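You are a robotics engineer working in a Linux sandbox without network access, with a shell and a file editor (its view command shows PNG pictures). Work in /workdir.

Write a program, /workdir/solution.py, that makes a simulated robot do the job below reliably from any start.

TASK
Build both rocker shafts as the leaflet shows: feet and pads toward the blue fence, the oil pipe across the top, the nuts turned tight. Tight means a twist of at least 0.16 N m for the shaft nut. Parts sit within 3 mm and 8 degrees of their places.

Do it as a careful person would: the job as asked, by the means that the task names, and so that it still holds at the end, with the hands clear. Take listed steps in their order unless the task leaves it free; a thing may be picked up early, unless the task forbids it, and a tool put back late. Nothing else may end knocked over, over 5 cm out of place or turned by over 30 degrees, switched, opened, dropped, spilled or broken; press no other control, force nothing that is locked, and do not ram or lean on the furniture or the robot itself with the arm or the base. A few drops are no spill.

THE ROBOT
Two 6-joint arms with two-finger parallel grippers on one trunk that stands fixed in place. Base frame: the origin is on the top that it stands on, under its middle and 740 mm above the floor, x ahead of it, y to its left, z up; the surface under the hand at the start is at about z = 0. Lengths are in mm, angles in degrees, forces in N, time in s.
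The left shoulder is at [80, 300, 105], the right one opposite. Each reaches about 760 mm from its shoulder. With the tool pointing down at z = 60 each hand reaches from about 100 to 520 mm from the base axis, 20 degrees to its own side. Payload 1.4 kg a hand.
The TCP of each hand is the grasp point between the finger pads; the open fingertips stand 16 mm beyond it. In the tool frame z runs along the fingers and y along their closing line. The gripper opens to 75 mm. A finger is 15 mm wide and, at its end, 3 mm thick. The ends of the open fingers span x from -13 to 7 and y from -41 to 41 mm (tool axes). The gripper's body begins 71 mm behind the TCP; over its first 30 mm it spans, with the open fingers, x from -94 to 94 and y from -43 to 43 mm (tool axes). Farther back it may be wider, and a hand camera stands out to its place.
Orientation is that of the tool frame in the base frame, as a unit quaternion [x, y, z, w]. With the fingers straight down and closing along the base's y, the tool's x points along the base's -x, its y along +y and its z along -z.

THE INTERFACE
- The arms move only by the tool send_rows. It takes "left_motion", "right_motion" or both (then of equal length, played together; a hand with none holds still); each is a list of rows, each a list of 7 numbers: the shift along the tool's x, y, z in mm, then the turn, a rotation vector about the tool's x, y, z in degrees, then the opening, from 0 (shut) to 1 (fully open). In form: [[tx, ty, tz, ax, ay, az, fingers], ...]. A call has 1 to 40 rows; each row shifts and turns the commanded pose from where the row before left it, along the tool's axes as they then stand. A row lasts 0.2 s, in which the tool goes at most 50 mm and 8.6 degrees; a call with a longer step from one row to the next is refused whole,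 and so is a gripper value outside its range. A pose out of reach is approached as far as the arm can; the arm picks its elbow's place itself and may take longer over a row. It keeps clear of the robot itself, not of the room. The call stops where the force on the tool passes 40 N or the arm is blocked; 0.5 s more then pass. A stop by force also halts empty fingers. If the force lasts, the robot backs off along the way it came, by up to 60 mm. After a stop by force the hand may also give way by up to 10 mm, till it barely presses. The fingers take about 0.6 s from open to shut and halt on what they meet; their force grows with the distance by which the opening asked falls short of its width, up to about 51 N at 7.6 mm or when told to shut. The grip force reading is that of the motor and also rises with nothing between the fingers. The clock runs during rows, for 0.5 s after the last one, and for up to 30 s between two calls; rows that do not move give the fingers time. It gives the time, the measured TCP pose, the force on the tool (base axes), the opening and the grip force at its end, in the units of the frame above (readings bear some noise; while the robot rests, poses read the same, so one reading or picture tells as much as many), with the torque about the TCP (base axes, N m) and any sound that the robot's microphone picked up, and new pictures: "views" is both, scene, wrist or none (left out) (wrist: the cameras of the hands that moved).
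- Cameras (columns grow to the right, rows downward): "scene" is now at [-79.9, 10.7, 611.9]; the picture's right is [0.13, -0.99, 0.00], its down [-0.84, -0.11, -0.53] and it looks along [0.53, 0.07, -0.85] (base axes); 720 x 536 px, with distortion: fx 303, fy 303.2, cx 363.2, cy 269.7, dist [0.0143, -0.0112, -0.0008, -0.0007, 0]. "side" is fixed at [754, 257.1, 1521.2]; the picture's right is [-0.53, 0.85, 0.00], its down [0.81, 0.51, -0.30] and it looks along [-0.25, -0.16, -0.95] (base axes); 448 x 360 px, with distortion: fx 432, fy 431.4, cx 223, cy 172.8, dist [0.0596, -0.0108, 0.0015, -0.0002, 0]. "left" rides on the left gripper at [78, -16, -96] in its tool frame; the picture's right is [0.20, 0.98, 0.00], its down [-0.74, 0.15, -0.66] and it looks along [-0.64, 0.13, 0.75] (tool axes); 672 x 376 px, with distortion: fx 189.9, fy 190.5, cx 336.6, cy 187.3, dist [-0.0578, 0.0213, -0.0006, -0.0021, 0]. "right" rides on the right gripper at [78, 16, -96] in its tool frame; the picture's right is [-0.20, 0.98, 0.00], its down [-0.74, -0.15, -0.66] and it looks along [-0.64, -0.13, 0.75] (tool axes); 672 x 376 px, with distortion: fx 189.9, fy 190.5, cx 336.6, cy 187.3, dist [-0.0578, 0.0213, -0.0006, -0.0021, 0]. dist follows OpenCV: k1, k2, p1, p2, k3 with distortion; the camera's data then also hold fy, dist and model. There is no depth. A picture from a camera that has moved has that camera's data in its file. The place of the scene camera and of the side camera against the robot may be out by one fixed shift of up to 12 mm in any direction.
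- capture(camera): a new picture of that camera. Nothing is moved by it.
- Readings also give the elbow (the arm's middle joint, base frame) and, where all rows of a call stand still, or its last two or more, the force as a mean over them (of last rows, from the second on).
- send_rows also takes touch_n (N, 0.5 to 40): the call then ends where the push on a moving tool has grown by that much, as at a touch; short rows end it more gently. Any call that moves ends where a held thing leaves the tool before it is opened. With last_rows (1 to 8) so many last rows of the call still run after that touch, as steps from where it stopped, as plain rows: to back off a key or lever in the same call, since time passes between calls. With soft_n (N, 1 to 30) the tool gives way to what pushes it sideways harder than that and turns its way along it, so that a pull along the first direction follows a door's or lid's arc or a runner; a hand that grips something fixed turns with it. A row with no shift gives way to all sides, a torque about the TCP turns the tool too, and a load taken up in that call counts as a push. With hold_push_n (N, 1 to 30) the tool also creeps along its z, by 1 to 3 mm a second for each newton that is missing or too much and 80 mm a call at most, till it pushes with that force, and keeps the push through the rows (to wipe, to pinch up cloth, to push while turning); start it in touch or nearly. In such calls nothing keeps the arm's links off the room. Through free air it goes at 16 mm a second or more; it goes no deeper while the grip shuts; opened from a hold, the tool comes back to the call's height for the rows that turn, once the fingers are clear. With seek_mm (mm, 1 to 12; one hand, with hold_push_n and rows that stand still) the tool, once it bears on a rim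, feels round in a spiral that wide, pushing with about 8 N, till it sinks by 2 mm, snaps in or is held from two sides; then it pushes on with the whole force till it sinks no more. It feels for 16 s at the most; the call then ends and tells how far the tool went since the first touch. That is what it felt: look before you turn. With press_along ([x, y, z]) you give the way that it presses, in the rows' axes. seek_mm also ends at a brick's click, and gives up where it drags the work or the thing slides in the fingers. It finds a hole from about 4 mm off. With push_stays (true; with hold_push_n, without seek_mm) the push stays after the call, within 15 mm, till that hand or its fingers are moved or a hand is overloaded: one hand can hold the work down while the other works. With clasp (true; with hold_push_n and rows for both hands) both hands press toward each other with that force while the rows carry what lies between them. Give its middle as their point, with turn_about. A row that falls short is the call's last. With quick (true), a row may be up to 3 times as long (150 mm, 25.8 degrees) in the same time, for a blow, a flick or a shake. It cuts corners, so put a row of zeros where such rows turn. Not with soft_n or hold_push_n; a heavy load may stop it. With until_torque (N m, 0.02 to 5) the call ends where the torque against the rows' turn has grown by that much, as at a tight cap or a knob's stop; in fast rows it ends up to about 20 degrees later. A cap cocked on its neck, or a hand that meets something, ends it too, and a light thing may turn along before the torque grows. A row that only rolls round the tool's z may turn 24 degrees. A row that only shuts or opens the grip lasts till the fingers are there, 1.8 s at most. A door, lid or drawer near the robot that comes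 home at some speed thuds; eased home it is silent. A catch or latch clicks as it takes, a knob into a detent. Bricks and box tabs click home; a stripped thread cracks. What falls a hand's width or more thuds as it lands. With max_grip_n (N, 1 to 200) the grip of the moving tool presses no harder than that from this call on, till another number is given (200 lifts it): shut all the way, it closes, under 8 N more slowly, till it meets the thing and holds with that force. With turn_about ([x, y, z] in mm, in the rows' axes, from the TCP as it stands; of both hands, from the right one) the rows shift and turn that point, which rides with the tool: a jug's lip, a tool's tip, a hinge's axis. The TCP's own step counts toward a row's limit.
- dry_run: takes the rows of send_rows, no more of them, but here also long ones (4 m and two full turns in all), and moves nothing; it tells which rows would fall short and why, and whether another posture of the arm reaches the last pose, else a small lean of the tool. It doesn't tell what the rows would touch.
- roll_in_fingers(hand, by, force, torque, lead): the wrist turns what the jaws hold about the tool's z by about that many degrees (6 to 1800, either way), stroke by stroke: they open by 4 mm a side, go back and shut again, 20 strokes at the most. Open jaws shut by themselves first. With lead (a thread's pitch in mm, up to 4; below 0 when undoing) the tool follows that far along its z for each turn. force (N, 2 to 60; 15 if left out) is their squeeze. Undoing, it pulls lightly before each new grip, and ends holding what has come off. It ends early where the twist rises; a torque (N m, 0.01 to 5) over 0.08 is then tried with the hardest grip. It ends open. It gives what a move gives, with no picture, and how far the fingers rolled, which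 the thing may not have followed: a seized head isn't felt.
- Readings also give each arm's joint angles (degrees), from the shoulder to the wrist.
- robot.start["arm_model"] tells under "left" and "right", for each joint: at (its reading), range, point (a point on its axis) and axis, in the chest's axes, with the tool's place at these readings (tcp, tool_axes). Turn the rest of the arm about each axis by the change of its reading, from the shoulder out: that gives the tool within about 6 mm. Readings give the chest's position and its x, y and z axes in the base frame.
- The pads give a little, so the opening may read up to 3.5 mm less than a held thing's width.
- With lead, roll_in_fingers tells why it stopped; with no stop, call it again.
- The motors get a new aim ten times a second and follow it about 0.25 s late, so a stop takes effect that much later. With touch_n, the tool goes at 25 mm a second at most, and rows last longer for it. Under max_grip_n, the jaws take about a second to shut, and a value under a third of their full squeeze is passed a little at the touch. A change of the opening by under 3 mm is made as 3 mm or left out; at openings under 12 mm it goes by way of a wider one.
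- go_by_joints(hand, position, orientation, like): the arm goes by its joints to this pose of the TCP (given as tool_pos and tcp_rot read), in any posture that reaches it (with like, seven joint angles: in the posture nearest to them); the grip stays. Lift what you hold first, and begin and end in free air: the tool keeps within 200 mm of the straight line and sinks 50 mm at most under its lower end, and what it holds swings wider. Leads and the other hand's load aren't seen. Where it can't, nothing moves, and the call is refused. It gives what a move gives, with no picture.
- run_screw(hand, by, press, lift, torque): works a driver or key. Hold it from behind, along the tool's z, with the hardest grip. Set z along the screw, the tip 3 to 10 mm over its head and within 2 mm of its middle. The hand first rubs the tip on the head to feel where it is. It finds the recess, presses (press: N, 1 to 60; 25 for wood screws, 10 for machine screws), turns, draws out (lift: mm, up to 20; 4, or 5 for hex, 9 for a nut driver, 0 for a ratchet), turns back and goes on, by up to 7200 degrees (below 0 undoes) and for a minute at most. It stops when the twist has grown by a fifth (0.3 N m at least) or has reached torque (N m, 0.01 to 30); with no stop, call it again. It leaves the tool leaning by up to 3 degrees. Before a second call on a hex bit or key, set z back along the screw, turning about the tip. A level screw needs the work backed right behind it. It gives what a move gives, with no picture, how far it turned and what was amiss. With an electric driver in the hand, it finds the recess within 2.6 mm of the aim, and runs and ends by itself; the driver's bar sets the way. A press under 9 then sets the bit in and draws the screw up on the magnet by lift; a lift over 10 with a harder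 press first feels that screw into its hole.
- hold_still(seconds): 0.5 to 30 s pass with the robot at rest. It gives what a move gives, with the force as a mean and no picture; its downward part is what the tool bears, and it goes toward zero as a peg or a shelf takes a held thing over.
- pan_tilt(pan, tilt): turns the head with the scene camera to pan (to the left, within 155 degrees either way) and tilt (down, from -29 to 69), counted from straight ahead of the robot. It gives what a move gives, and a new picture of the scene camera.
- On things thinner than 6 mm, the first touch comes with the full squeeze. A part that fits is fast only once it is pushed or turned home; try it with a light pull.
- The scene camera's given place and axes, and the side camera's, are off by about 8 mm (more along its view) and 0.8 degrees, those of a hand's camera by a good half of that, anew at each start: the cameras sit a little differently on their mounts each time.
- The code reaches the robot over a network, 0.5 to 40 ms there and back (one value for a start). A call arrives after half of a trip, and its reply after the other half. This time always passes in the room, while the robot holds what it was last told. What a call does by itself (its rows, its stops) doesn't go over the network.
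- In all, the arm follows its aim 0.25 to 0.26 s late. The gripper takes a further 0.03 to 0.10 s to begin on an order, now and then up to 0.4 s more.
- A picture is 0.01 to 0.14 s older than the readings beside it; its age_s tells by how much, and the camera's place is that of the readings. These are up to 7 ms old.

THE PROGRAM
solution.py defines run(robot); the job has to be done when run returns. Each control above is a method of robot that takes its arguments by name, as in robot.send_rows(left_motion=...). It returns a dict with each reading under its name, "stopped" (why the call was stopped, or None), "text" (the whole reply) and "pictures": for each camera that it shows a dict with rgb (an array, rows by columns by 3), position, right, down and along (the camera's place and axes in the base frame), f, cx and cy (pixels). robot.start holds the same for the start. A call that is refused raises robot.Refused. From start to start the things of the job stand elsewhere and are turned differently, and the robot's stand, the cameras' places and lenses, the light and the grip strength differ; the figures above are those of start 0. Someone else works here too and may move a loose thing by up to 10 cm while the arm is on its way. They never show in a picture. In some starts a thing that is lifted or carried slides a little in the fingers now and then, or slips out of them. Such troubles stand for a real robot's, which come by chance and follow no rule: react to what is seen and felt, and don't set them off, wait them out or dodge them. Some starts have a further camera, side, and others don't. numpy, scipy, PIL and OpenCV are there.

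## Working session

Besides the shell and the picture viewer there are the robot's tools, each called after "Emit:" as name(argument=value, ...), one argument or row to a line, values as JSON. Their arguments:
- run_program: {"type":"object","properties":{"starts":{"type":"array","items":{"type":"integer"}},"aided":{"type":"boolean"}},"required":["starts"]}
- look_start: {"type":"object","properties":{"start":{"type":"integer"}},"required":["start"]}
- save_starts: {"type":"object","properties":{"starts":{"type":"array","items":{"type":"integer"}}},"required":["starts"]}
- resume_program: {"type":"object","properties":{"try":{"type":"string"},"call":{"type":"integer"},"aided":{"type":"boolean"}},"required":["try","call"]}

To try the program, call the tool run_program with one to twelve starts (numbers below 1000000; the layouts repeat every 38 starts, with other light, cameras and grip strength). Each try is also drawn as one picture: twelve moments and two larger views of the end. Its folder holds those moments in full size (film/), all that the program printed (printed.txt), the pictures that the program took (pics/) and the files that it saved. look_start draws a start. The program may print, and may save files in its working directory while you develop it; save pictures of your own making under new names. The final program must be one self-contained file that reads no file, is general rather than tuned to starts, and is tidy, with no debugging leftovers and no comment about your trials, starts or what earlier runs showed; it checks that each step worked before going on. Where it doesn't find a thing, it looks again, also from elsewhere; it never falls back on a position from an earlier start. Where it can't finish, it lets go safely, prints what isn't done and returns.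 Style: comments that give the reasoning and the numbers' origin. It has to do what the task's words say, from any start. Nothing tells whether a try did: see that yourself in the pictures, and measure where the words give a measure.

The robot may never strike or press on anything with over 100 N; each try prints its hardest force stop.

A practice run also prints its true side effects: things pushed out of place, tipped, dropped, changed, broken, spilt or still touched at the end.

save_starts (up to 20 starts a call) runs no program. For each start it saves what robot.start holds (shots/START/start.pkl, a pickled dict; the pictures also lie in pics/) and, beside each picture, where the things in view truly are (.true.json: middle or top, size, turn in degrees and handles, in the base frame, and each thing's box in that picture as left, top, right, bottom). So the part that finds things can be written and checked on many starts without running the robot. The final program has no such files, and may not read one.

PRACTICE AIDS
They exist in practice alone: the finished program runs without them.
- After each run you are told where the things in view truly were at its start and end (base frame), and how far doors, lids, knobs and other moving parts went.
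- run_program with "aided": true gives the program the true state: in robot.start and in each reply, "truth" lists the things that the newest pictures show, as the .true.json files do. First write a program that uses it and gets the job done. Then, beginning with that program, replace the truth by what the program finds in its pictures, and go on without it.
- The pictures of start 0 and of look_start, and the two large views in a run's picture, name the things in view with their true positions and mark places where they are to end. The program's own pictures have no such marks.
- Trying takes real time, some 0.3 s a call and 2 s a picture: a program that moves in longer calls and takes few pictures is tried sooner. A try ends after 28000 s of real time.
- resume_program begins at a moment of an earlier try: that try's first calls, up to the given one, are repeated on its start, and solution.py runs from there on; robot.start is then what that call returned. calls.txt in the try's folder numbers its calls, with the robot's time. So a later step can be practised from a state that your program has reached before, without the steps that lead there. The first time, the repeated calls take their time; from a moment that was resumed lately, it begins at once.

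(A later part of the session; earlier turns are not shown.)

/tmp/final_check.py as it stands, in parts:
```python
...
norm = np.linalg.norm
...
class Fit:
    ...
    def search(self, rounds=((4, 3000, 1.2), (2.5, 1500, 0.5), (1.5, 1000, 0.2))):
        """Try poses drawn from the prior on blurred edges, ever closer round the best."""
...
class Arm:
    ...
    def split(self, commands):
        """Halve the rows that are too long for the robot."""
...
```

Emit:
run_program(
  starts=[418,420,421,423,427,436,438,440,445,437,432,447],
)

```text
start 418: the program ran to its end; ended at 2418 s after 999 calls; force stops 0; side effects: none; picture: runs/042_start418/film.png
truly, at the start (base frame, mm): shaft pedestal middle [134.0, -130.0, 11.0], turned -16.0 degrees; thrust washer middle [450.0, -127.0, 14.0], turned -90.0 degrees; inlet rocker middle [592.0, -18.0, 8.0], turned 168.0 degrees; spacer sleeve middle [536.0, -386.0, 12.0], turned -102.0 degrees; inlet rocker middle [264.0, 412.0, 8.0], turned 99.0 degrees; thrust washer middle [450.0, -189.0, 14.0], turned -90.0 degrees; shaft pedestal middle [183.0, -224.0, 11.0], turned -79.0 degrees; shaft pedestal middle [553.0, -175.0, 11.0], turned 27.0 degrees; thrust washer middle [450.0, -251.0, 14.0], turned -90.0 degrees; exhaust rocker middle [99.0, 154.0, 8.0], turned 36.0 degrees; spacer sleeve middle [372.0, -162.0, 12.0], turned 86.0 degrees; exhaust rocker middle [279.0, 248.0, 8.0], turned 47.0 degrees; thrust washer middle [450.0, -313.0, 14.0], turned -90.0 degrees; shaft pedestal middle [282.0, -332.0, 11.0], turned -14.0 degrees; oil pipe middle [170.0, -12.0, 12.0], turned 139.0 degrees; shaft nut middle [523.0, 48.0, 8.0], turned -61.0 degrees
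truly, at the end (base frame, mm): shaft pedestal middle [366.0, 115.0, 137.0], turned -90.0 degrees; thrust washer middle [360.0, -15.0, 64.0], turned -150.0 degrees; inlet rocker middle [361.0, 124.0, 114.0], turned -89.0 degrees; spacer sleeve middle [360.0, -15.0, 94.0], turned -88.0 degrees; inlet rocker middle [361.0, 123.0, 74.0], turned -90.0 degrees; thrust washer middle [360.0, 115.0, 64.0], turned -45.0 degrees; shaft pedestal middle [366.0, 115.0, 51.0], turned -90.0 degrees; shaft pedestal middle [366.0, -15.0, 137.0], turned -89.0 degrees; thrust washer middle [360.0, 115.0, 124.0], turned -45.0 degrees; exhaust rocker middle [361.0, -11.0, 114.0], turned -92.0 degrees; spacer sleeve middle [360.0, 115.0, 94.0], turned 115.0 degrees; exhaust rocker middle [361.0, -11.0, 74.0], turned -90.0 degrees; shaft pedestal middle [366.0, -15.0, 51.0], turned -91.0 degrees; oil pipe middle [359.0, 49.0, 161.0], turned 90.0 degrees; shaft nut middle [360.0, 115.0, 166.0], turned -21.0 degrees; shaft nut middle [360.0, -15.0, 166.0], turned 45.0 degrees
Trying again, as the exhaust rocker isn't where it was.
Trying again, as the left arm was stopped: stopped in row 10 (left hand): the held thing left the tool; the commanded pose is now the measured one.
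Trying again, as the right arm was stopped: stopped in row 8 (right hand): the held thing left the tool; the commanded pose is now the measured one.
A nut is tight, at 0.48 N m.
A nut is tight, at 0.43 N m.

start 420: the program ran to its end; ended at 2221 s after 981 calls; force stops 0; side effects: none; picture: runs/042_start420/film.png
truly, at the start (base frame, mm): shaft pedestal middle [302.0, -296.0, 11.0], turned -113.0 degrees; thrust washer middle [450.0, -77.0, 14.0], turned -90.0 degrees; inlet rocker middle [440.0, 323.0, 8.0], turned -178.0 degrees; spacer sleeve middle [290.0, -173.0, 12.0], turned 61.0 degrees; inlet rocker middle [200.0, 313.0, 8.0], turned -136.0 degrees; thrust washer middle [450.0, -139.0, 14.0], turned -90.0 degrees; shaft pedestal middle [383.0, -270.0, 11.0], turned -56.0 degrees; shaft pedestal middle [194.0, -43.0, 11.0], turned -10.0 degrees; thrust washer middle [450.0, -201.0, 14.0], turned -90.0 degrees; exhaust rocker middle [253.0, 445.0, 8.0], turned -44.0 degrees; spacer sleeve middle [513.0, -313.0, 12.0], turned 132.0 degrees; exhaust rocker middle [357.0, 559.0, 8.0], turned 70.0 degrees; thrust washer middle [450.0, -263.0, 14.0], turned -90.0 degrees; shaft pedestal middle [552.0, 52.0, 11.0], turned 132.0 degrees; oil pipe middle [216.0, 142.0, 12.0], turned 130.0 degrees; shaft nut middle [540.0, 221.0, 8.0], turned 177.0 degrees
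truly, at the end (base frame, mm): shaft pedestal middle [366.0, 165.0, 137.0], turned -91.0 degrees; thrust washer middle [360.0, 165.0, 124.0], turned -150.0 degrees; inlet rocker middle [362.0, 173.0, 74.0], turned -93.0 degrees; spacer sleeve middle [360.0, 165.0, 94.0], turned 151.0 degrees; inlet rocker middle [361.0, 173.0, 114.0], turned -90.0 degrees; thrust washer middle [360.0, 165.0, 64.0], turned -137.0 degrees; shaft pedestal middle [366.0, 165.0, 51.0], turned -90.0 degrees; shaft pedestal middle [366.0, 35.0, 51.0], turned -91.0 degrees; thrust washer middle [360.0, 35.0, 124.0], turned -45.0 degrees; exhaust rocker middle [361.0, 40.0, 114.0], turned -89.0 degrees; spacer sleeve middle [360.0, 35.0, 94.0], turned 172.0 degrees; exhaust rocker middle [361.0, 39.0, 74.0], turned -90.0 degrees; thrust washer middle [360.0, 35.0, 64.0], turned -74.0 degrees; shaft pedestal middle [366.0, 35.0, 137.0], turned -90.0 degrees; oil pipe middle [359.0, 100.0, 161.0], turned 90.0 degrees; shaft nut middle [360.0, 35.0, 166.0], turned 160.0 degrees
A nut is tight, at 0.49 N m.
A nut is tight, at 0.54 N m.

start 421: the program ran to its end; ended at 2149 s after 934 calls; force stops 0; side effects: none; picture: runs/042_start421/film.png
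truly, at the start (base frame, mm): shaft pedestal middle [572.0, 79.0, 11.0], turned -39.0 degrees; thrust washer middle [450.0, -27.0, 14.0], turned -90.0 degrees; inlet rocker middle [338.0, 327.0, 8.0], turned -158.0 degrees; spacer sleeve middle [517.0, -100.0, 12.0], turned -35.0 degrees; inlet rocker middle [492.0, 556.0, 8.0], turned -114.0 degrees; thrust washer middle [450.0, -89.0, 14.0], turned -90.0 degrees; shaft pedestal middle [401.0, -279.0, 11.0], turned 78.0 degrees; shaft pedestal middle [177.0, 266.0, 11.0], turned -151.0 degrees; thrust washer middle [450.0, -151.0, 14.0], turned -90.0 degrees; exhaust rocker middle [221.0, 472.0, 8.0], turned 84.0 degrees; spacer sleeve middle [358.0, -120.0, 12.0], turned -93.0 degrees; exhaust rocker middle [338.0, 466.0, 8.0], turned -29.0 degrees; thrust washer middle [450.0, -213.0, 14.0], turned -90.0 degrees; shaft pedestal middle [245.0, -159.0, 11.0], turned -90.0 degrees; oil pipe middle [124.0, -13.0, 12.0], turned 98.0 degrees; shaft nut middle [430.0, 364.0, 8.0], turned -129.0 degrees
truly, at the end (base frame, mm): shaft pedestal middle [366.0, 85.0, 51.0], turned -90.0 degrees; thrust washer middle [360.0, 215.0, 64.0], turned -104.0 degrees; inlet rocker middle [361.0, 223.0, 74.0], turned -88.0 degrees; spacer sleeve middle [360.0, 85.0, 94.0], turned -66.0 degrees; inlet rocker middle [361.0, 223.0, 114.0], turned -89.0 degrees; thrust washer middle [360.0, 85.0, 64.0], turned -105.0 degrees; shaft pedestal middle [366.0, 215.0, 137.0], turned -90.0 degrees; shaft pedestal middle [366.0, 85.0, 137.0], turned -91.0 degrees; thrust washer middle [360.0, 215.0, 124.0], turned -76.0 degrees; exhaust rocker middle [361.0, 90.0, 114.0], turned -89.0 degrees; spacer sleeve middle [360.0, 215.0, 94.0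], turned -19.0 degrees; exhaust rocker middle [361.0, 89.0, 74.0], turned -90.0 degrees; thrust washer middle [360.0, 85.0, 124.0], turned -45.0 degrees; shaft pedestal middle [366.0, 215.0, 51.0], turned -90.0 degrees; oil pipe middle [359.0, 151.0, 161.0], turned 90.0 degrees; shaft nut middle [360.0, 85.0, 166.0], turned -136.0 degrees
A nut is tight, at 0.54 N m.
Trying again, as the nut isn't where it was.
A nut is tight, at 0.42 N m.

start 423: the program ran to its end; ended at 2383 s after 1020 calls; force stops 0; side effects: none; picture: runs/042_start423/film.png
truly, at the start (base frame, mm): shaft pedestal middle [179.0, 216.0, 11.0], turned 5.0 degrees; thrust washer middle [450.0, -27.0, 14.0], turned -90.0 degrees; inlet rocker middle [401.0, 626.0, 8.0], turned 128.0 degrees; spacer sleeve middle [510.0, -54.0, 12.0], turned -67.0 degrees; inlet rocker middle [433.0, 300.0, 8.0], turned 11.0 degrees; thrust washer middle [450.0, -89.0, 14.0], turned -90.0 degrees; shaft pedestal middle [471.0, -312.0, 11.0], turned -103.0 degrees; shaft pedestal middle [240.0, 110.0, 11.0], turned 2.0 degrees; thrust washer middle [450.0, -151.0, 14.0], turned -90.0 degrees; exhaust rocker middle [274.0, 246.0, 8.0], turned -131.0 degrees; spacer sleeve middle [580.0, -153.0, 12.0], turned 153.0 degrees; exhaust rocker middle [320.0, 434.0, 8.0], turned -118.0 degrees; thrust washer middle [450.0, -213.0, 14.0], turned -90.0 degrees; shaft pedestal middle [328.0, -157.0, 11.0], turned -101.0 degrees; oil pipe middle [169.0, -66.0, 12.0], turned 105.0 degrees; shaft nut middle [470.0, 191.0, 8.0], turned -107.0 degrees
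truly, at the end (base frame, mm): shaft pedestal middle [366.0, 85.0, 51.0], turned -89.0 degrees; thrust washer middle [360.0, 215.0, 64.0], turned -90.0 degrees; inlet rocker middle [361.0, 223.0, 74.0], turned -91.0 degrees; spacer sleeve middle [360.0, 215.0, 94.0], turned -127.0 degrees; inlet rocker middle [361.0, 223.0, 114.0], turned -90.0 degrees; thrust washer middle [360.0, 85.0, 64.0], turned -105.0 degrees; shaft pedestal middle [366.0, 85.0, 137.0], turned -90.0 degrees; shaft pedestal middle [366.0, 215.0, 137.0], turned -90.0 degrees; thrust washer middle [360.0, 215.0, 124.0], turned -76.0 degrees; exhaust rocker middle [361.0, 89.0, 74.0], turned -92.0 degrees; spacer sleeve middle [360.0, 85.0, 94.0], turned 123.0 degrees; exhaust rocker middle [361.0, 90.0, 114.0], turned -88.0 degrees; thrust washer middle [360.0, 85.0, 124.0], turned -30.0 degrees; shaft pedestal middle [366.0, 215.0, 51.0], turned -89.0 degrees; oil pipe middle [360.0, 150.0, 161.0], turned 89.0 degrees; shaft nut middle [360.0, 215.0, 166.0], turned -20.0 degrees
Trying again, as the fingers met something beside the pedestal.
A nut is tight, at 0.52 N m.
A nut is tight, at 0.45 N m.

start 427: the program ran to its end; ended at 2127 s after 914 calls; force stops 0; side effects: none; picture: runs/042_start427/film.png
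truly, at the start (base frame, mm): shaft pedestal middle [524.0, -395.0, 11.0], turned -137.0 degrees; thrust washer middle [450.0, -127.0, 14.0], turned -90.0 degrees; inlet rocker middle [465.0, 263.0, 8.0], turned 93.0 degrees; spacer sleeve middle [231.0, -39.0, 12.0], turned 160.0 degrees; inlet rocker middle [506.0, 152.0, 8.0], turned -25.0 degrees; thrust washer middle [450.0, -189.0, 14.0], turned -90.0 degrees; shaft pedestal middle [589.0, -109.0, 11.0], turned 124.0 degrees; shaft pedestal middle [293.0, -217.0, 11.0], turned 34.0 degrees; thrust washer middle [450.0, -251.0, 14.0], turned -90.0 degrees; exhaust rocker middle [282.0, 482.0, 8.0], turned 88.0 degrees; spacer sleeve middle [392.0, -171.0, 12.0], turned 6.0 degrees; exhaust rocker middle [230.0, 268.0, 8.0], turned 82.0 degrees; thrust washer middle [450.0, -313.0, 14.0], turned -90.0 degrees; shaft pedestal middle [152.0, -154.0, 11.0], turned -168.0 degrees; oil pipe middle [175.0, 70.0, 12.0], turned 49.0 degrees; shaft nut middle [393.0, 345.0, 8.0], turned 18.0 degrees
truly, at the end (base frame, mm): shaft pedestal middle [366.0, -15.0, 51.0], turned -90.0 degrees; thrust washer middle [360.0, 115.0, 64.0], turned -59.0 degrees; inlet rocker middle [361.0, 123.0, 74.0], turned -90.0 degrees; spacer sleeve middle [360.0, 115.0, 94.0], turned 148.0 degrees; inlet rocker middle [361.0, 123.0, 114.0], turned -90.0 degrees; thrust washer middle [360.0, -15.0, 64.0], turned -75.0 degrees; shaft pedestal middle [366.0, -15.0, 137.0], turned -90.0 degrees; shaft pedestal middle [366.0, 115.0, 137.0], turned -91.0 degrees; thrust washer middle [360.0, -15.0, 124.0], turned -44.0 degrees; exhaust rocker middle [361.0, -11.0, 74.0], turned -90.0 degrees; spacer sleeve middle [360.0, -15.0, 94.0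], turned 19.0 degrees; exhaust rocker middle [361.0, -11.0, 114.0], turned -92.0 degrees; thrust washer middle [360.0, 115.0, 124.0], turned -45.0 degrees; shaft pedestal middle [366.0, 115.0, 51.0], turned -89.0 degrees; oil pipe middle [359.0, 50.0, 161.0], turned 90.0 degrees; shaft nut middle [360.0, 115.0, 166.0], turned -80.0 degrees
A nut is tight, at 0.50 N m.
A nut is tight, at 0.52 N m.

start 436: the program ran to its end; ended at 2423 s after 1024 calls; force stops 0; side effects: none; picture: runs/042_start436/film.png
truly, at the start (base frame, mm): shaft pedestal middle [373.0, -152.0, 11.0], turned -125.0 degrees; thrust washer middle [450.0, -127.0, 14.0], turned -90.0 degrees; inlet rocker middle [153.0, 84.0, 8.0], turned 2.0 degrees; spacer sleeve middle [168.0, -209.0, 12.0], turned -116.0 degrees; inlet rocker middle [317.0, 437.0, 8.0], turned -63.0 degrees; thrust washer middle [450.0, -189.0, 14.0], turned -90.0 degrees; shaft pedestal middle [313.0, -309.0, 11.0], turned 50.0 degrees; shaft pedestal middle [262.0, -94.0, 11.0], turned 163.0 degrees; thrust washer middle [450.0, -251.0, 14.0], turned -90.0 degrees; exhaust rocker middle [282.0, 198.0, 8.0], turned 73.0 degrees; spacer sleeve middle [382.0, -344.0, 12.0], turned -61.0 degrees; exhaust rocker middle [422.0, 341.0, 8.0], turned 88.0 degrees; thrust washer middle [450.0, -313.0, 14.0], turned -90.0 degrees; shaft pedestal middle [223.0, -276.0, 11.0], turned 85.0 degrees; oil pipe middle [553.0, 27.0, 12.0], turned -171.0 degrees; shaft nut middle [213.0, 214.0, 8.0], turned 47.0 degrees
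truly, at the end (base frame, mm): shaft pedestal middle [366.0, -15.0, 51.0], turned -89.0 degrees; thrust washer middle [360.0, -15.0, 124.0], turned -60.0 degrees; inlet rocker middle [361.0, 123.0, 114.0], turned -92.0 degrees; spacer sleeve middle [360.0, 115.0, 94.0], turned -45.0 degrees; inlet rocker middle [361.0, 123.0, 74.0], turned -90.0 degrees; thrust washer middle [360.0, -15.0, 64.0], turned -75.0 degrees; shaft pedestal middle [366.0, 115.0, 137.0], turned -91.0 degrees; shaft pedestal middle [366.0, 115.0, 51.0], turned 90.0 degrees; thrust washer middle [360.0, 115.0, 124.0], turned -45.0 degrees; exhaust rocker middle [361.0, -11.0, 114.0], turned -93.0 degrees; spacer sleeve middle [360.0, -15.0, 94.0], turned -47.0 degrees; exhaust rocker middle [361.0, -11.0, 74.0], turned -87.0 degrees; thrust washer middle [360.0, 115.0, 64.0], turned -120.0 degrees; shaft pedestal middle [366.0, -15.0, 137.0], turned -89.0 degrees; oil pipe middle [359.0, 50.0, 161.0], turned -90.0 degrees; shaft nut middle [360.0, 115.0, 166.0], turned -18.0 degrees
Trying again, as the left arm was stopped: stopped in row 8 (left hand): the held thing left the tool; the commanded pose is now the measured one.
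A nut is tight, at 0.46 N m.
A nut is tight, at 0.51 N m.

start 438: the program ran to its end; ended at 2161 s after 946 calls; force stops 0; side effects: none; picture: runs/042_start438/film.png
truly, at the start (base frame, mm): shaft pedestal middle [315.0, -129.0, 11.0], turned 154.0 degrees; thrust washer middle [450.0, -127.0, 14.0], turned -90.0 degrees; inlet rocker middle [178.0, 174.0, 8.0], turned -179.0 degrees; spacer sleeve middle [235.0, -304.0, 12.0], turned 46.0 degrees; inlet rocker middle [519.0, 106.0, 8.0], turned 66.0 degrees; thrust washer middle [450.0, -189.0, 14.0], turned -90.0 degrees; shaft pedestal middle [136.0, -63.0, 11.0], turned -103.0 degrees; shaft pedestal middle [244.0, -15.0, 11.0], turned -49.0 degrees; thrust washer middle [450.0, -251.0, 14.0], turned -90.0 degrees; exhaust rocker middle [377.0, 287.0, 8.0], turned 15.0 degrees; spacer sleeve middle [638.0, -228.0, 12.0], turned 170.0 degrees; exhaust rocker middle [174.0, 260.0, 8.0], turned -99.0 degrees; thrust washer middle [450.0, -313.0, 14.0], turned -90.0 degrees; shaft pedestal middle [526.0, -4.0, 11.0], turned 174.0 degrees; oil pipe middle [267.0, 131.0, 12.0], turned -91.0 degrees; shaft nut middle [283.0, 245.0, 8.0], turned -89.0 degrees
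truly, at the end (base frame, mm): shaft pedestal middle [366.0, 115.0, 137.0], turned -91.0 degrees; thrust washer middle [360.0, -15.0, 124.0], turned -60.0 degrees; inlet rocker middle [361.0, 124.0, 114.0], turned -90.0 degrees; spacer sleeve middle [360.0, -15.0, 94.0], turned 61.0 degrees; inlet rocker middle [361.0, 123.0, 74.0], turned -90.0 degrees; thrust washer middle [360.0, 115.0, 64.0], turned -60.0 degrees; shaft pedestal middle [366.0, -15.0, 137.0], turned -91.0 degrees; shaft pedestal middle [366.0, 115.0, 51.0], turned -90.0 degrees; thrust washer middle [360.0, -15.0, 64.0], turned -75.0 degrees; exhaust rocker middle [361.0, -11.0, 74.0], turned -90.0 degrees; spacer sleeve middle [360.0, 115.0, 94.0], turned -124.0 degrees; exhaust rocker middle [361.0, -11.0, 114.0], turned -92.0 degrees; thrust washer middle [360.0, 115.0, 124.0], turned -45.0 degrees; shaft pedestal middle [366.0, -15.0, 51.0], turned -92.0 degrees; oil pipe middle [359.0, 50.0, 161.0], turned -90.0 degrees; shaft nut middle [360.0, 115.0, 166.0], turned -139.0 degrees
A nut is tight, at 0.42 N m.
A nut is tight, at 0.52 N m.

start 440: the program ran to its end; ended at 2236 s after 963 calls; force stops 0; side effects: none; picture: runs/042_start440/film.png
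truly, at the start (base frame, mm): shaft pedestal middle [308.0, -217.0, 11.0], turned -1.0 degrees; thrust washer middle [450.0, -77.0, 14.0], turned -90.0 degrees; inlet rocker middle [194.0, 219.0, 8.0], turned 15.0 degrees; spacer sleeve middle [354.0, -79.0, 12.0], turned 33.0 degrees; inlet rocker middle [343.0, 319.0, 8.0], turned -137.0 degrees; thrust washer middle [450.0, -139.0, 14.0], turned -90.0 degrees; shaft pedestal middle [504.0, -358.0, 11.0], turned -19.0 degrees; shaft pedestal middle [609.0, -93.0, 11.0], turned 107.0 degrees; thrust washer middle [450.0, -201.0, 14.0], turned -90.0 degrees; exhaust rocker middle [379.0, 596.0, 8.0], turned -12.0 degrees; spacer sleeve middle [527.0, 67.0, 12.0], turned -103.0 degrees; exhaust rocker middle [423.0, 441.0, 8.0], turned -10.0 degrees; thrust washer middle [450.0, -263.0, 14.0], turned -90.0 degrees; shaft pedestal middle [62.0, -143.0, 11.0], turned -15.0 degrees; oil pipe middle [183.0, -48.0, 12.0], turned 138.0 degrees; shaft nut middle [329.0, 429.0, 8.0], turned 17.0 degrees
truly, at the end (base frame, mm): shaft pedestal middle [366.0, 35.0, 51.0], turned -88.0 degrees; thrust washer middle [360.0, 165.0, 124.0], turned -166.0 degrees; inlet rocker middle [361.0, 173.0, 114.0], turned -89.0 degrees; spacer sleeve middle [360.0, 35.0, 94.0], turned 32.0 degrees; inlet rocker middle [361.0, 173.0, 74.0], turned -90.0 degrees; thrust washer middle [360.0, 165.0, 64.0], turned -136.0 degrees; shaft pedestal middle [366.0, 165.0, 51.0], turned -89.0 degrees; shaft pedestal middle [366.0, 165.0, 137.0], turned -89.0 degrees; thrust washer middle [360.0, 35.0, 64.0], turned -76.0 degrees; exhaust rocker middle [361.0, 39.0, 74.0], turned -90.0 degrees; spacer sleeve middle [360.0, 165.0, 94.0], turned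 -43.0 degrees; exhaust rocker middle [361.0, 40.0, 114.0], turned -89.0 degrees; thrust washer middle [360.0, 35.0, 124.0], turned -46.0 degrees; shaft pedestal middle [366.0, 35.0, 137.0], turned -90.0 degrees; oil pipe middle [359.0, 99.0, 161.0], turned 90.0 degrees; shaft nut middle [360.0, 165.0, 166.0], turned -79.0 degrees
A nut is tight, at 0.43 N m.
A nut is tight, at 0.50 N m.

start 445: the program ran to its end; ended at 2075 s after 884 calls; force stops 0; side effects: none; picture: runs/042_start445/film.png
truly, at the start (base frame, mm): shaft pedestal middle [235.0, -261.0, 11.0], turned -126.0 degrees; thrust washer middle [450.0, -127.0, 14.0], turned -90.0 degrees; inlet rocker middle [194.0, 208.0, 8.0], turned 8.0 degrees; spacer sleeve middle [239.0, -137.0, 12.0], turned 11.0 degrees; inlet rocker middle [387.0, 320.0, 8.0], turned 11.0 degrees; thrust washer middle [450.0, -189.0, 14.0], turned -90.0 degrees; shaft pedestal middle [192.0, 118.0, 11.0], turned -39.0 degrees; shaft pedestal middle [325.0, -141.0, 11.0], turned 27.0 degrees; thrust washer middle [450.0, -251.0, 14.0], turned -90.0 degrees; exhaust rocker middle [507.0, 107.0, 8.0], turned -133.0 degrees; spacer sleeve middle [529.0, -197.0, 12.0], turned 4.0 degrees; exhaust rocker middle [255.0, 471.0, 8.0], turned 80.0 degrees; thrust washer middle [450.0, -313.0, 14.0], turned -90.0 degrees; shaft pedestal middle [357.0, -400.0, 11.0], turned -78.0 degrees; oil pipe middle [257.0, 21.0, 12.0], turned -90.0 degrees; shaft nut middle [285.0, 239.0, 8.0], turned -148.0 degrees
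truly, at the end (base frame, mm): shaft pedestal middle [366.0, 115.0, 137.0], turned -91.0 degrees; thrust washer middle [360.0, -15.0, 124.0], turned -60.0 degrees; inlet rocker middle [361.0, 123.0, 114.0], turned -89.0 degrees; spacer sleeve middle [360.0, -15.0, 94.0], turned -68.0 degrees; inlet rocker middle [361.0, 124.0, 74.0], turned -90.0 degrees; thrust washer middle [360.0, 115.0, 124.0], turned -45.0 degrees; shaft pedestal middle [366.0, 115.0, 51.0], turned -89.0 degrees; shaft pedestal middle [366.0, -15.0, 51.0], turned -89.0 degrees; thrust washer middle [360.0, -15.0, 64.0], turned -75.0 degrees; exhaust rocker middle [361.0, -11.0, 114.0], turned -92.0 degrees; spacer sleeve middle [360.0, 115.0, 94.0], turned 19.0 degrees; exhaust rocker middle [361.0, -11.0, 74.0], turned -90.0 degrees; thrust washer middle [360.0, 115.0, 64.0], turned -60.0 degrees; shaft pedestal middle [366.0, -15.0, 137.0], turned -91.0 degrees; oil pipe middle [359.0, 50.0, 161.0], turned -90.0 degrees; shaft nut middle [360.0, 115.0, 166.0], turned 159.0 degrees
Trying again, as the sleeve isn't where it was.
A nut is tight, at 0.50 N m.
A nut is tight, at 0.57 N m.

start 437: the program ran to its end; ended at 2442 s after 1084 calls; force stops 0; side effects: none; picture: runs/042_start437/film.png
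truly, at the start (base frame, mm): shaft pedestal middle [483.0, 23.0, 11.0], turned 76.0 degrees; thrust washer middle [370.0, 16.0, 14.0], turned -135.0 degrees; inlet rocker middle [525.0, 393.0, 8.0], turned -23.0 degrees; spacer sleeve middle [135.0, -54.0, 12.0], turned -63.0 degrees; inlet rocker middle [313.0, 273.0, 8.0], turned 73.0 degrees; thrust washer middle [326.0, -28.0, 14.0], turned -135.0 degrees; shaft pedestal middle [110.0, 108.0, 11.0], turned 177.0 degrees; shaft pedestal middle [426.0, -98.0, 11.0], turned -163.0 degrees; thrust washer middle [282.0, -71.0, 14.0], turned -135.0 degrees; exhaust rocker middle [754.0, 337.0, 8.0], turned -90.0 degrees; spacer sleeve middle [91.0, 9.0, 12.0], turned -78.0 degrees; exhaust rocker middle [579.0, 523.0, 8.0], turned -135.0 degrees; thrust washer middle [238.0, -115.0, 14.0], turned -135.0 degrees; shaft pedestal middle [205.0, 314.0, 11.0], turned 83.0 degrees; oil pipe middle [579.0, 120.0, 12.0], turned -126.0 degrees; shaft nut middle [489.0, 113.0, 8.0], turned -155.0 degrees
truly, at the end (base frame, mm): shaft pedestal middle [390.0, 155.0, 51.0], turned -135.0 degrees; thrust washer middle [477.0, 251.0, 64.0], turned -150.0 degrees; inlet rocker middle [484.0, 256.0, 114.0], turned -134.0 degrees; spacer sleeve middle [385.0, 159.0, 94.0], turned 72.0 degrees; inlet rocker middle [484.0, 256.0, 74.0], turned -136.0 degrees; thrust washer middle [385.0, 159.0, 64.0], turned 150.0 degrees; shaft pedestal middle [482.0, 247.0, 137.0], turned -136.0 degrees; shaft pedestal middle [481.0, 247.0, 51.0], turned -135.0 degrees; thrust washer middle [385.0, 159.0, 124.0], turned 0.0 degrees; exhaust rocker middle [389.0, 161.0, 114.0], turned -137.0 degrees; spacer sleeve middle [477.0, 251.0, 94.0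], turned 25.0 degrees; exhaust rocker middle [389.0, 162.0, 74.0], turned -134.0 degrees; thrust washer middle [477.0, 251.0, 124.0], turned 15.0 degrees; shaft pedestal middle [390.0, 155.0, 137.0], turned -136.0 degrees; oil pipe middle [431.0, 206.0, 161.0], turned -135.0 degrees; shaft nut middle [385.0, 159.0, 166.0], turned 116.0 degrees
A nut is tight, at 0.52 N m.
A nut is tight, at 0.46 N m.

start 432: the program ran to its end; ended at 2078 s after 922 calls; force stops 0; side effects: none; picture: runs/042_start432/film.png
truly, at the start (base frame, mm): shaft pedestal middle [582.0, 62.0, 11.0], turned 7.0 degrees; thrust washer middle [450.0, 73.0, 14.0], turned -90.0 degrees; inlet rocker middle [181.0, 366.0, 8.0], turned 11.0 degrees; spacer sleeve middle [369.0, 57.0, 12.0], turned -138.0 degrees; inlet rocker middle [428.0, 631.0, 8.0], turned -99.0 degrees; thrust washer middle [450.0, 11.0, 14.0], turned -90.0 degrees; shaft pedestal middle [351.0, -19.0, 11.0], turned 129.0 degrees; shaft pedestal middle [438.0, -224.0, 11.0], turned 39.0 degrees; thrust washer middle [450.0, -51.0, 14.0], turned -90.0 degrees; exhaust rocker middle [301.0, 672.0, 8.0], turned 161.0 degrees; spacer sleeve middle [255.0, 120.0, 12.0], turned -100.0 degrees; exhaust rocker middle [237.0, 513.0, 8.0], turned 145.0 degrees; thrust washer middle [450.0, -113.0, 14.0], turned -90.0 degrees; shaft pedestal middle [344.0, -168.0, 11.0], turned 109.0 degrees; oil pipe middle [166.0, 147.0, 12.0], turned -94.0 degrees; shaft nut middle [282.0, 214.0, 8.0], turned -91.0 degrees
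truly, at the end (base frame, mm): shaft pedestal middle [366.0, 185.0, 137.0], turned -91.0 degrees; thrust washer middle [360.0, 185.0, 64.0], turned -106.0 degrees; inlet rocker middle [361.0, 323.0, 114.0], turned -91.0 degrees; spacer sleeve middle [360.0, 185.0, 94.0], turned -153.0 degrees; inlet rocker middle [362.0, 323.0, 74.0], turned -93.0 degrees; thrust washer middle [360.0, 315.0, 64.0], turned -93.0 degrees; shaft pedestal middle [366.0, 315.0, 51.0], turned -91.0 degrees; shaft pedestal middle [366.0, 315.0, 137.0], turned -91.0 degrees; thrust washer middle [360.0, 315.0, 124.0], turned -136.0 degrees; exhaust rocker middle [361.0, 189.0, 114.0], turned -90.0 degrees; spacer sleeve middle [360.0, 315.0, 94.0], turned -116.0 degrees; exhaust rocker middle [361.0, 189.0, 74.0], turned -90.0 degrees; thrust washer middle [360.0, 185.0, 124.0], turned -76.0 degrees; shaft pedestal middle [366.0, 185.0, 51.0], turned -90.0 degrees; oil pipe middle [360.0, 251.0, 161.0], turned 89.0 degrees; shaft nut middle [360.0, 185.0, 166.0], turned 166.0 degrees
Trying again, as something is in the way on the bench.
A nut is tight, at 0.46 N m.
A nut is tight, at 0.41 N m.

start 447: the program ran to its end; ended at 2620 s after 1101 calls; force stops 0; side effects: none; picture: runs/042_start447/film.png
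truly, at the start (base frame, mm): shaft pedestal middle [241.0, -139.0, 11.0], turned -166.0 degrees; thrust washer middle [450.0, -427.0, 14.0], turned -90.0 degrees; inlet rocker middle [153.0, -149.0, 8.0], turned -118.0 degrees; spacer sleeve middle [281.0, -536.0, 12.0], turned 162.0 degrees; inlet rocker middle [500.0, 65.0, 8.0], turned 8.0 degrees; thrust washer middle [450.0, -489.0, 14.0], turned -90.0 degrees; shaft pedestal middle [542.0, -316.0, 11.0], turned 142.0 degrees; shaft pedestal middle [304.0, -463.0, 11.0], turned -36.0 degrees; thrust washer middle [450.0, -551.0, 14.0], turned -90.0 degrees; exhaust rocker middle [147.0, 58.0, 8.0], turned -117.0 degrees; spacer sleeve middle [239.0, -583.0, 12.0], turned -87.0 degrees; exhaust rocker middle [370.0, 143.0, 8.0], turned -86.0 degrees; thrust washer middle [450.0, -613.0, 14.0], turned -90.0 degrees; shaft pedestal middle [490.0, -201.0, 11.0], turned 118.0 degrees; oil pipe middle [283.0, -316.0, 12.0], turned -86.0 degrees; shaft nut middle [415.0, -18.0, 8.0], turned -132.0 degrees
truly, at the end (base frame, mm): shaft pedestal middle [366.0, -315.0, 51.0], turned -89.0 degrees; thrust washer middle [360.0, -185.0, 124.0], turned -57.0 degrees; inlet rocker middle [361.0, -177.0, 114.0], turned -87.0 degrees; spacer sleeve middle [360.0, -315.0, 94.0], turned -126.0 degrees; inlet rocker middle [361.0, -177.0, 74.0], turned -91.0 degrees; thrust washer middle [360.0, -185.0, 64.0], turned -90.0 degrees; shaft pedestal middle [366.0, -185.0, 137.0], turned -88.0 degrees; shaft pedestal middle [366.0, -185.0, 51.0], turned -90.0 degrees; thrust washer middle [360.0, -315.0, 64.0], turned -92.0 degrees; exhaust rocker middle [361.0, -311.0, 74.0], turned -89.0 degrees; spacer sleeve middle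 [360.0, -185.0, 94.0], turned -85.0 degrees; exhaust rocker middle [361.0, -311.0, 114.0], turned -90.0 degrees; thrust washer middle [360.0, -315.0, 124.0], turned -136.0 degrees; shaft pedestal middle [366.0, -315.0, 137.0], turned -88.0 degrees; oil pipe middle [359.0, -250.0, 161.0], turned -90.0 degrees; shaft nut middle [360.0, -315.0, 166.0], turned 165.0 degrees
Trying again, as the right arm was stopped: stopped in row 9 (right hand): the held thing left the tool; the commanded pose is now the measured one.
A nut is tight, at 0.63 N m.
A nut is tight, at 0.44 N m.
```

```bash
cd /workdir/runs; for s in 423 432; do echo == $s; grep -n -B14 -A14 "TROUBLE" 042_start$s/notes.txt | grep -v "found" | cut -c1-230; done
```

```text
== 423
47-  57 p22  survey [('ped', 4, 3, 4), ('sle', 2, 1, 2)]
48-  57 p22  lookout right 0.32 189.08
49-  59 p23    fixture [0. 0. 0. 0. 0. 0.] 0.00 0
51-  59 p23  survey [('ped', 4, 3, 4)]
52-  59 p23  lookout right 0.09 309.61
53-  61 p24    fixture [-0.1  0.7 -0.6  0.1 -0.1  0.1] 0.55 140
55-  61 p24  survey []
56-  61 p24  SNAP 61 0 clock [204.9]
57-  61 p24  plan pedestal [None, 24, None, None]
58-  61 p24    chosen 24.24 left [ 320.5 -157.1] pitch 25 heading 90.00 to [356.6 215.6] -89.64 drop 50.10
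59-  67 p25    see pedestal [ 0.4  0.2  0.8 -0.1  0.1  0.   2.   0.5 -0.6] 0.69 colour 0.00
60-  73 p26    see pedestal [ 0.5  0.1  0.8 -0.1  0.   0.   0.3  0.6 -0.5] 0.67 colour False
61:  73 p26  TROUBLE the fingers met something beside the pedestal
67-  91 p31  plan pedestal [None, None, None]
68-  91 p31  lookout left 0.68 1024.06
69-  96 p32    fixture [-0.3 -0.5  0.7  0.1  0.1  0.1] 0.75 237
70-  96 p32  lookout left 1.18 261.04
71-  98 p33    fixture [-0.2  0.6 -0.2 -0.   0.   0.1] 0.86 27
72-  98 p33  examine pedestal [236.9 103.8   0. ] 49.66 at [237.7 105.2   0. ] lean 0.00 yaw 2.22 [6.6 0.  0. ]
75-  98 p33  plan pedestal [None, None, None, 19]
== 432
307- 470 p110   fixture [-0.1  0.2  0.3 -0.2 -0.  -0. ] 0.69 160
308- 475 p110   entry [  0.3  -0.9 126.9   0.2  -0.2   0.2] [ 4.4 -1.2  3.6]
309- 476 p110   down 126.00 [  0.4   0.1 126.1   0.   -0.1   0.4] [-5.5  1.  -5.2]
310- 479 p110 lookout left 1.18 130.03
311- 482 p111   fixture [-0.1  0.1  0.4  0.  -0.1 -0. ] 0.64 188
312- 482 p111   seated pedestal 126.00 [ 0.6 -0.5  0.  -0.7] 0.78 83 colour 0.00
313- 482 p111 SNAP 482 13 clock [1082.8]
314- 482 p111 plan pedestal [None]
315- 482 p111   shift 20.17 left [584.8  52.2] lean 0.00 tool [-0.5  0.  -0.9] at [-4.8  6.  19.8] skew [ 0. -0.  0.] gap 75.00 to [263.9  50.1   0. ] lean 0.00
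316- 484 p112   see pedestal [ 0.2  0.   0.2  0.   0.  -0.   4.4 -3.1 -0.3] 0.65 colour 0.00
317- 487 p113   see pedestal [ 0.9  0.1  1.2 -0.   0.1 -0.   1.2 -0.5 -0.2] 0.67 colour False
318- 491 p113   grasp off [-9.4 -3.7 -6.9  0.8 -1.5 -0.5]
319- 492 p113   gap 44.40
320- 496 p113   set down [10.5 -1.6 12.3 -0.4 -3.1 -0.5]
321: 496 p113 TROUBLE something is in the way on the bench
322- 504 p113   set down [ 0.2 -0.3  0.7  0.3 -0.2 -0.2]
328- 522 p118 lookout left 0.63 1099.88
329- 527 p119   fixture [0. 0. 0. 0. 0. 0.] 0.00 0
330- 527 p119 lookout left 1.02 194.68
331- 529 p120   fixture [0. 0. 0. 0. 0. 0.] 0.00 0
332- 529 p120 examine pedestal [595.8  51.1   0. ] 35.32 at [585.5  45.7   0. ] lean 0.00 yaw 1.43 [6.1 0.  0. ]
335- 529 p120 plan pedestal [None]
```

View /workdir/runs/042_start436/film.png

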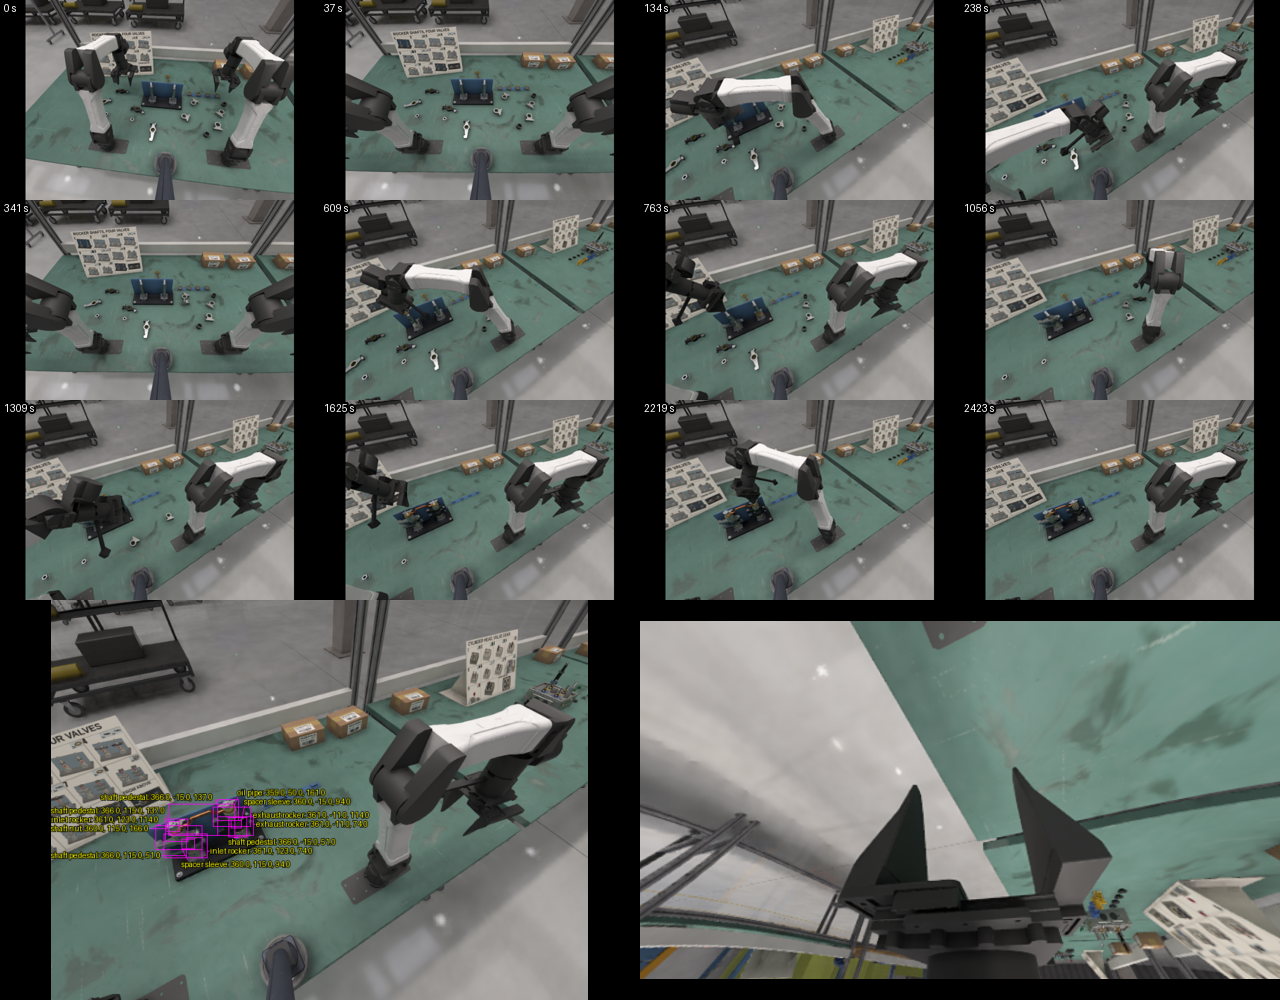

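```bash
cd /workdir/dev; export OMP_NUM_THREADS=1; python calls.py ../runs/042_start423 64 75 | cut -c1-220; echo; python calls.py ../runs/042_start432 483 505 | cut -c1-220; cat calls.py
```

```text
64 send t=215.7 l n=2 lag [-0.   0.1 -0.3 -0.1 -0.1 -0. ] q [100 -10 100  85   0   0] F [1.1, -1.6, -2.6] left joints allow a turn about the tool's z of: [120.0, -120.0]
65 send t=224.4 left joints allow a turn about the tool's z of: [150.0, -90.0]
66 send t=228.5 l n=58 lag [-0.5  1.8 -0.8  1.2 -0.7 -0.9] q [-64  53  40  71 -20 -50] F [-1.0, 3.0, -0.2] left joints allow a turn about the tool's z of: [30.0, -60.0]
68 send t=231.2 l n=10 lag [ 0.4  0.8  1.9 -1.5  0.4  0.6] q [-63  54  48  62 -20 -49] F [-0.6, -0.5, 3.3] left joints allow a turn about the tool's z of: [170.0, -70.0]
69 send t=232.3 l n=3 lag [ 0.3 -1.3  0.8 -0.9  0.3  0.4] q [-63  53  51  60 -20 -49] F [3.0, -8.6, 1.3] left joints allow a turn about the tool's z of: [170.0, -70.0]
70 send t=233.4 l n=3 lag [ 0.2 -1.1 -0.4  0.1  0.2  0.2] q [-63  53  49  61 -19 -49] F [-1.9, 2.8, -2.6] left joints allow a turn about the tool's z of: [170.0, -70.0]
71 send t=234.5 l n=3 lag [ 0.2 -1.   0.2 -0.6  0.2  0.3] q [-63  53  50  61 -19 -49] F [2.1, -5.4, 0.7] left joints allow a turn about the tool's z of: [170.0, -70.0]
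72 send t=235.6 l n=3 lag [ 0.1 -0.8  0.1 -0.5  0.2  0.2] q [-63  53  48  61 -19 -49] F [-0.1, -1.7, -0.7] left joints allow a turn about the tool's z of: [170.0, -70.0]
74 go_b t=236.5 
75 send t=237.4 l n=2 lag [ 0.1  0.  -0.1  0.1 -0.  -0.1] q [-63  53  48  61 -19 -49] F [-0.3, -0.4, -0.4] left joints allow a turn about the tool's z of: [170.0, -60.0]

483 send t=1093.4 l n=28 lag [-0.1  1.6 -2.   1.1 -0.5 -0.5] q [-31  48  49  49 -17 -32] F [-6.9, 4.7, -2.0] left joints allow a turn about the tool's z of: [150.0, -80.0]
485 send t=1096.1 l n=10 lag [ 0.4  1.   0.9 -1.3  0.6  0.8] q [-29  52  53  44 -17 -31] F [-1.5, 0.7, 1.5] left joints allow a turn about the tool's z of: [150.0, -80.0]
486 send t=1097.2 l n=3 lag [ 0.3 -2.1  1.6 -1.5  0.6  0.6] q [-29  52  52  43 -17 -31] F [8.7, -5.0, 1.5] left joints allow a turn about the tool's z of: [150.0, -80.0]
488 send t=1098.5 l n=3 lag [ 0.2 -0.9 -0.7  0.8  0.6  0.5] q [-30  51  51  43 -17 -31] F [-1.7, 0.7, -1.4] left joints allow a turn about the tool's z of: [150.0, -80.0]
489 send t=1099.6 l n=3 lag [0.2 1.1 0.5 0.6 0.3 0.5] q [-30  52  52  44 -17 -31] F [0.7, -2.2, 2.5] left joints allow a turn about the tool's z of: [150.0, -80.0]
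490 send t=1100.7 l n=3 lag [ 0.1  1.   0.2 -0.9  0.2  0.4] q [-29  52  52  43 -17 -31] F [-4.0, 1.6, 0.3] left joints allow a turn about the tool's z of: [150.0, -80.0]
491 send t=1101.8 l n=3 lag [ 0.2  1.   0.1 -0.7  0.3  0.3] q [-30  52  51  43 -17 -31] F [-9.7, 4.7, -2.1] left joints allow a turn about the tool's z of: [150.0, -80.0]
492 send t=1103.5 l n=2 lag [ 0.2  0.9  0.2 -0.5  0.5  0.3] q [-30  52  51  43 -17 -31] F [-2.8, 1.0, 1.2] left joints allow a turn about the tool's z of: [150.0, -80.0]
493 send t=1106.0 l n=10 lag [-0.2 -1.6 -0.2 -0.3 -0.7 -0.5] q [-30  50  41  54 -17 -31] F [-3.0, 1.4, -4.4] left joints allow a turn about the tool's z of: [150.0, -80.0]
494 send t=1110.5 l n=20 lag [-0.1 -1.2  0.9 -1.2  0.9  0.8] q [-56 -11 128  26   0   3] F [2.8, -2.7, 1.2] left joints allow a turn about the tool's z of: [120.0, -130.0]
495 send t=1112.9 l n=9 lag [ 0.3  1.4  1.6 -1.6  0.2  0.5] q [-55  -8 133  17   1   3] F [-1.3, 2.1, 6.7] left joints allow a turn about the tool's z of: [120.0, -130.0]
496 send t=1115.0 l n=8 lag [-0.4  2.9  2.4 -1.  -1.1  0.6] q [-56  -7 134  13   1   3] F [-1.8, 3.6, 14.2] left joints allow a turn about the tool's z of: [120.0, -130.0]
497 send t=1117.7 l n=10 lag [-0.2 -1.  -1.5  0.6 -0.6  0.4] q [-56 -11 128  26   0   3] F [0.1, 0.7, -4.9] left joints allow a turn about the tool's z of: [120.0, -130.0]
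498 send t=1122.3 l n=20 lag [ 0.3  1.1 -2.4  1.  -0.6 -0.7] q [-30  51  43  52 -18 -31] F [-9.0, 5.7, -4.8] left joints allow a turn about the tool's z of: [150.0, -80.0]
499 send t=1124.6 l n=9 lag [ 0.4  0.3  1.7 -1.3  0.5  0.5] q [-30  53  48  45 -17 -31] F [4.9, -4.1, 5.0] left joints allow a turn about the tool's z of: [150.0, -90.0]
500 send t=1125.7 l n=3 lag [ 0.3 -1.4  0.9 -0.9 -0.7  0.4] q [-30  51  51  44 -18 -31] F [9.2, -6.1, 0.8] left joints allow a turn about the tool's z of: [150.0, -80.0]
501 send t=1126.8 l n=3 lag [ 0.2 -0.8 -1.5  0.4 -0.7  0.2] q [-30  51  50  44 -18 -31] F [-4.3, 1.8, -2.9] left joints allow a turn about the tool's z of: [150.0, -80.0]
502 send t=1128.0 l n=3 lag [ 0.2  1.6 -2.3  0.8 -0.5  0.2] q [-30  51  50  44 -18 -31] F [-4.1, 2.2, -0.7] left joints allow a turn about the tool's z of: [150.0, -80.0]
503 send t=1129.1 l n=3 lag [ 0.2  1.7 -2.   0.6 -0.4  0.2] q [-30  52  49  44 -18 -31] F [-9.7, 5.5, -2.6] left joints allow a turn about the tool's z of: [150.0, -80.0]
504 send t=1131.0 l n=7 lag [ 0.5  1.5  1.8 -1.6  0.7  0.2] q [-30  52  51  43 -17 -31] F [3.1, -4.4, 8.5] left joints allow a turn about the tool's z of: [150.0, -80.0]
505 go_b t=1131.7 
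from lib import *
C=pickle.load(open(sys.argv[1]+'/log.pkl','rb'))['calls']
a,b=(int(sys.argv[2]),int(sys.argv[3])) if len(sys.argv)>2 else (0,9999)
import re
for c in C:
    if not a<=c['n']<=b or c['name']=='capture': continue
    o=c['out']; extra=[l for l in o['text'].split('\n') if not re.match(r'(left_|right_|clock|chest|head)',l)]
    s=f"{c['n']} {c['name'][:4]} t={o['clock']}"
    if 'cmds' in c: s+=f" {c['h'][0]} n={len(c['cmds'])} lag {np.round(c['cmds'][-1]-c['motors'],1)} q {np.round(c['motors']).astype(int)} F {o[c['h']+'_wrist_force']}"
    print(s,' | '.join(extra)[:400])
```

```bash
cd /workdir/runs; grep -h "grasp off" 042*/notes.txt | python3 -c "
import sys,re,numpy as np
r=[[float(x) for x in re.search(r'\[(.*)\]',l).group(1).split()] for l in sys.stdin]
r=np.array(r); n=np.linalg.norm(r[:,:3],axis=1); print(len(r),np.percentile(n,[50,90,97,100]).round(1)); print(r[n>3.5])"
grep -H "grasp off" 042*/notes.txt | python3 -c "
import sys,re,numpy as np
for l in sys.stdin:
    v=[float(x) for x in re.search(r'\[(.*)\]',l).group(1).split()]
    if np.linalg.norm(v[:3])>3.5: print(l.strip())"
```

```text
273 [ 1.4  2.2  2.8 12.2]
[[-2.7  0.6 -4.8  0.1  0.3 -0.1]
 [-2.9 -2.1 -1.8  0.1 -0.9 -0.1]
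 [-9.4 -3.7 -6.9  0.8 -1.5 -0.5]
 [-2.8  0.5 -2.7  0.1 -0.2 -0.1]
 [-2.9  0.  -3.9 -0.3 -0.3 -0. ]]
042_start427/notes.txt: 373 p89    grasp off [-2.7  0.6 -4.8  0.1  0.3 -0.1]
042_start432/notes.txt: 383 p91    grasp off [-2.9 -2.1 -1.8  0.1 -0.9 -0.1]
042_start432/notes.txt: 491 p113   grasp off [-9.4 -3.7 -6.9  0.8 -1.5 -0.5]
042_start438/notes.txt: 309 p69    grasp off [-2.8  0.5 -2.7  0.1 -0.2 -0.1]
042_start438/notes.txt: 403 p85    grasp off [-2.9  0.  -3.9 -0.3 -0.3 -0. ]
```

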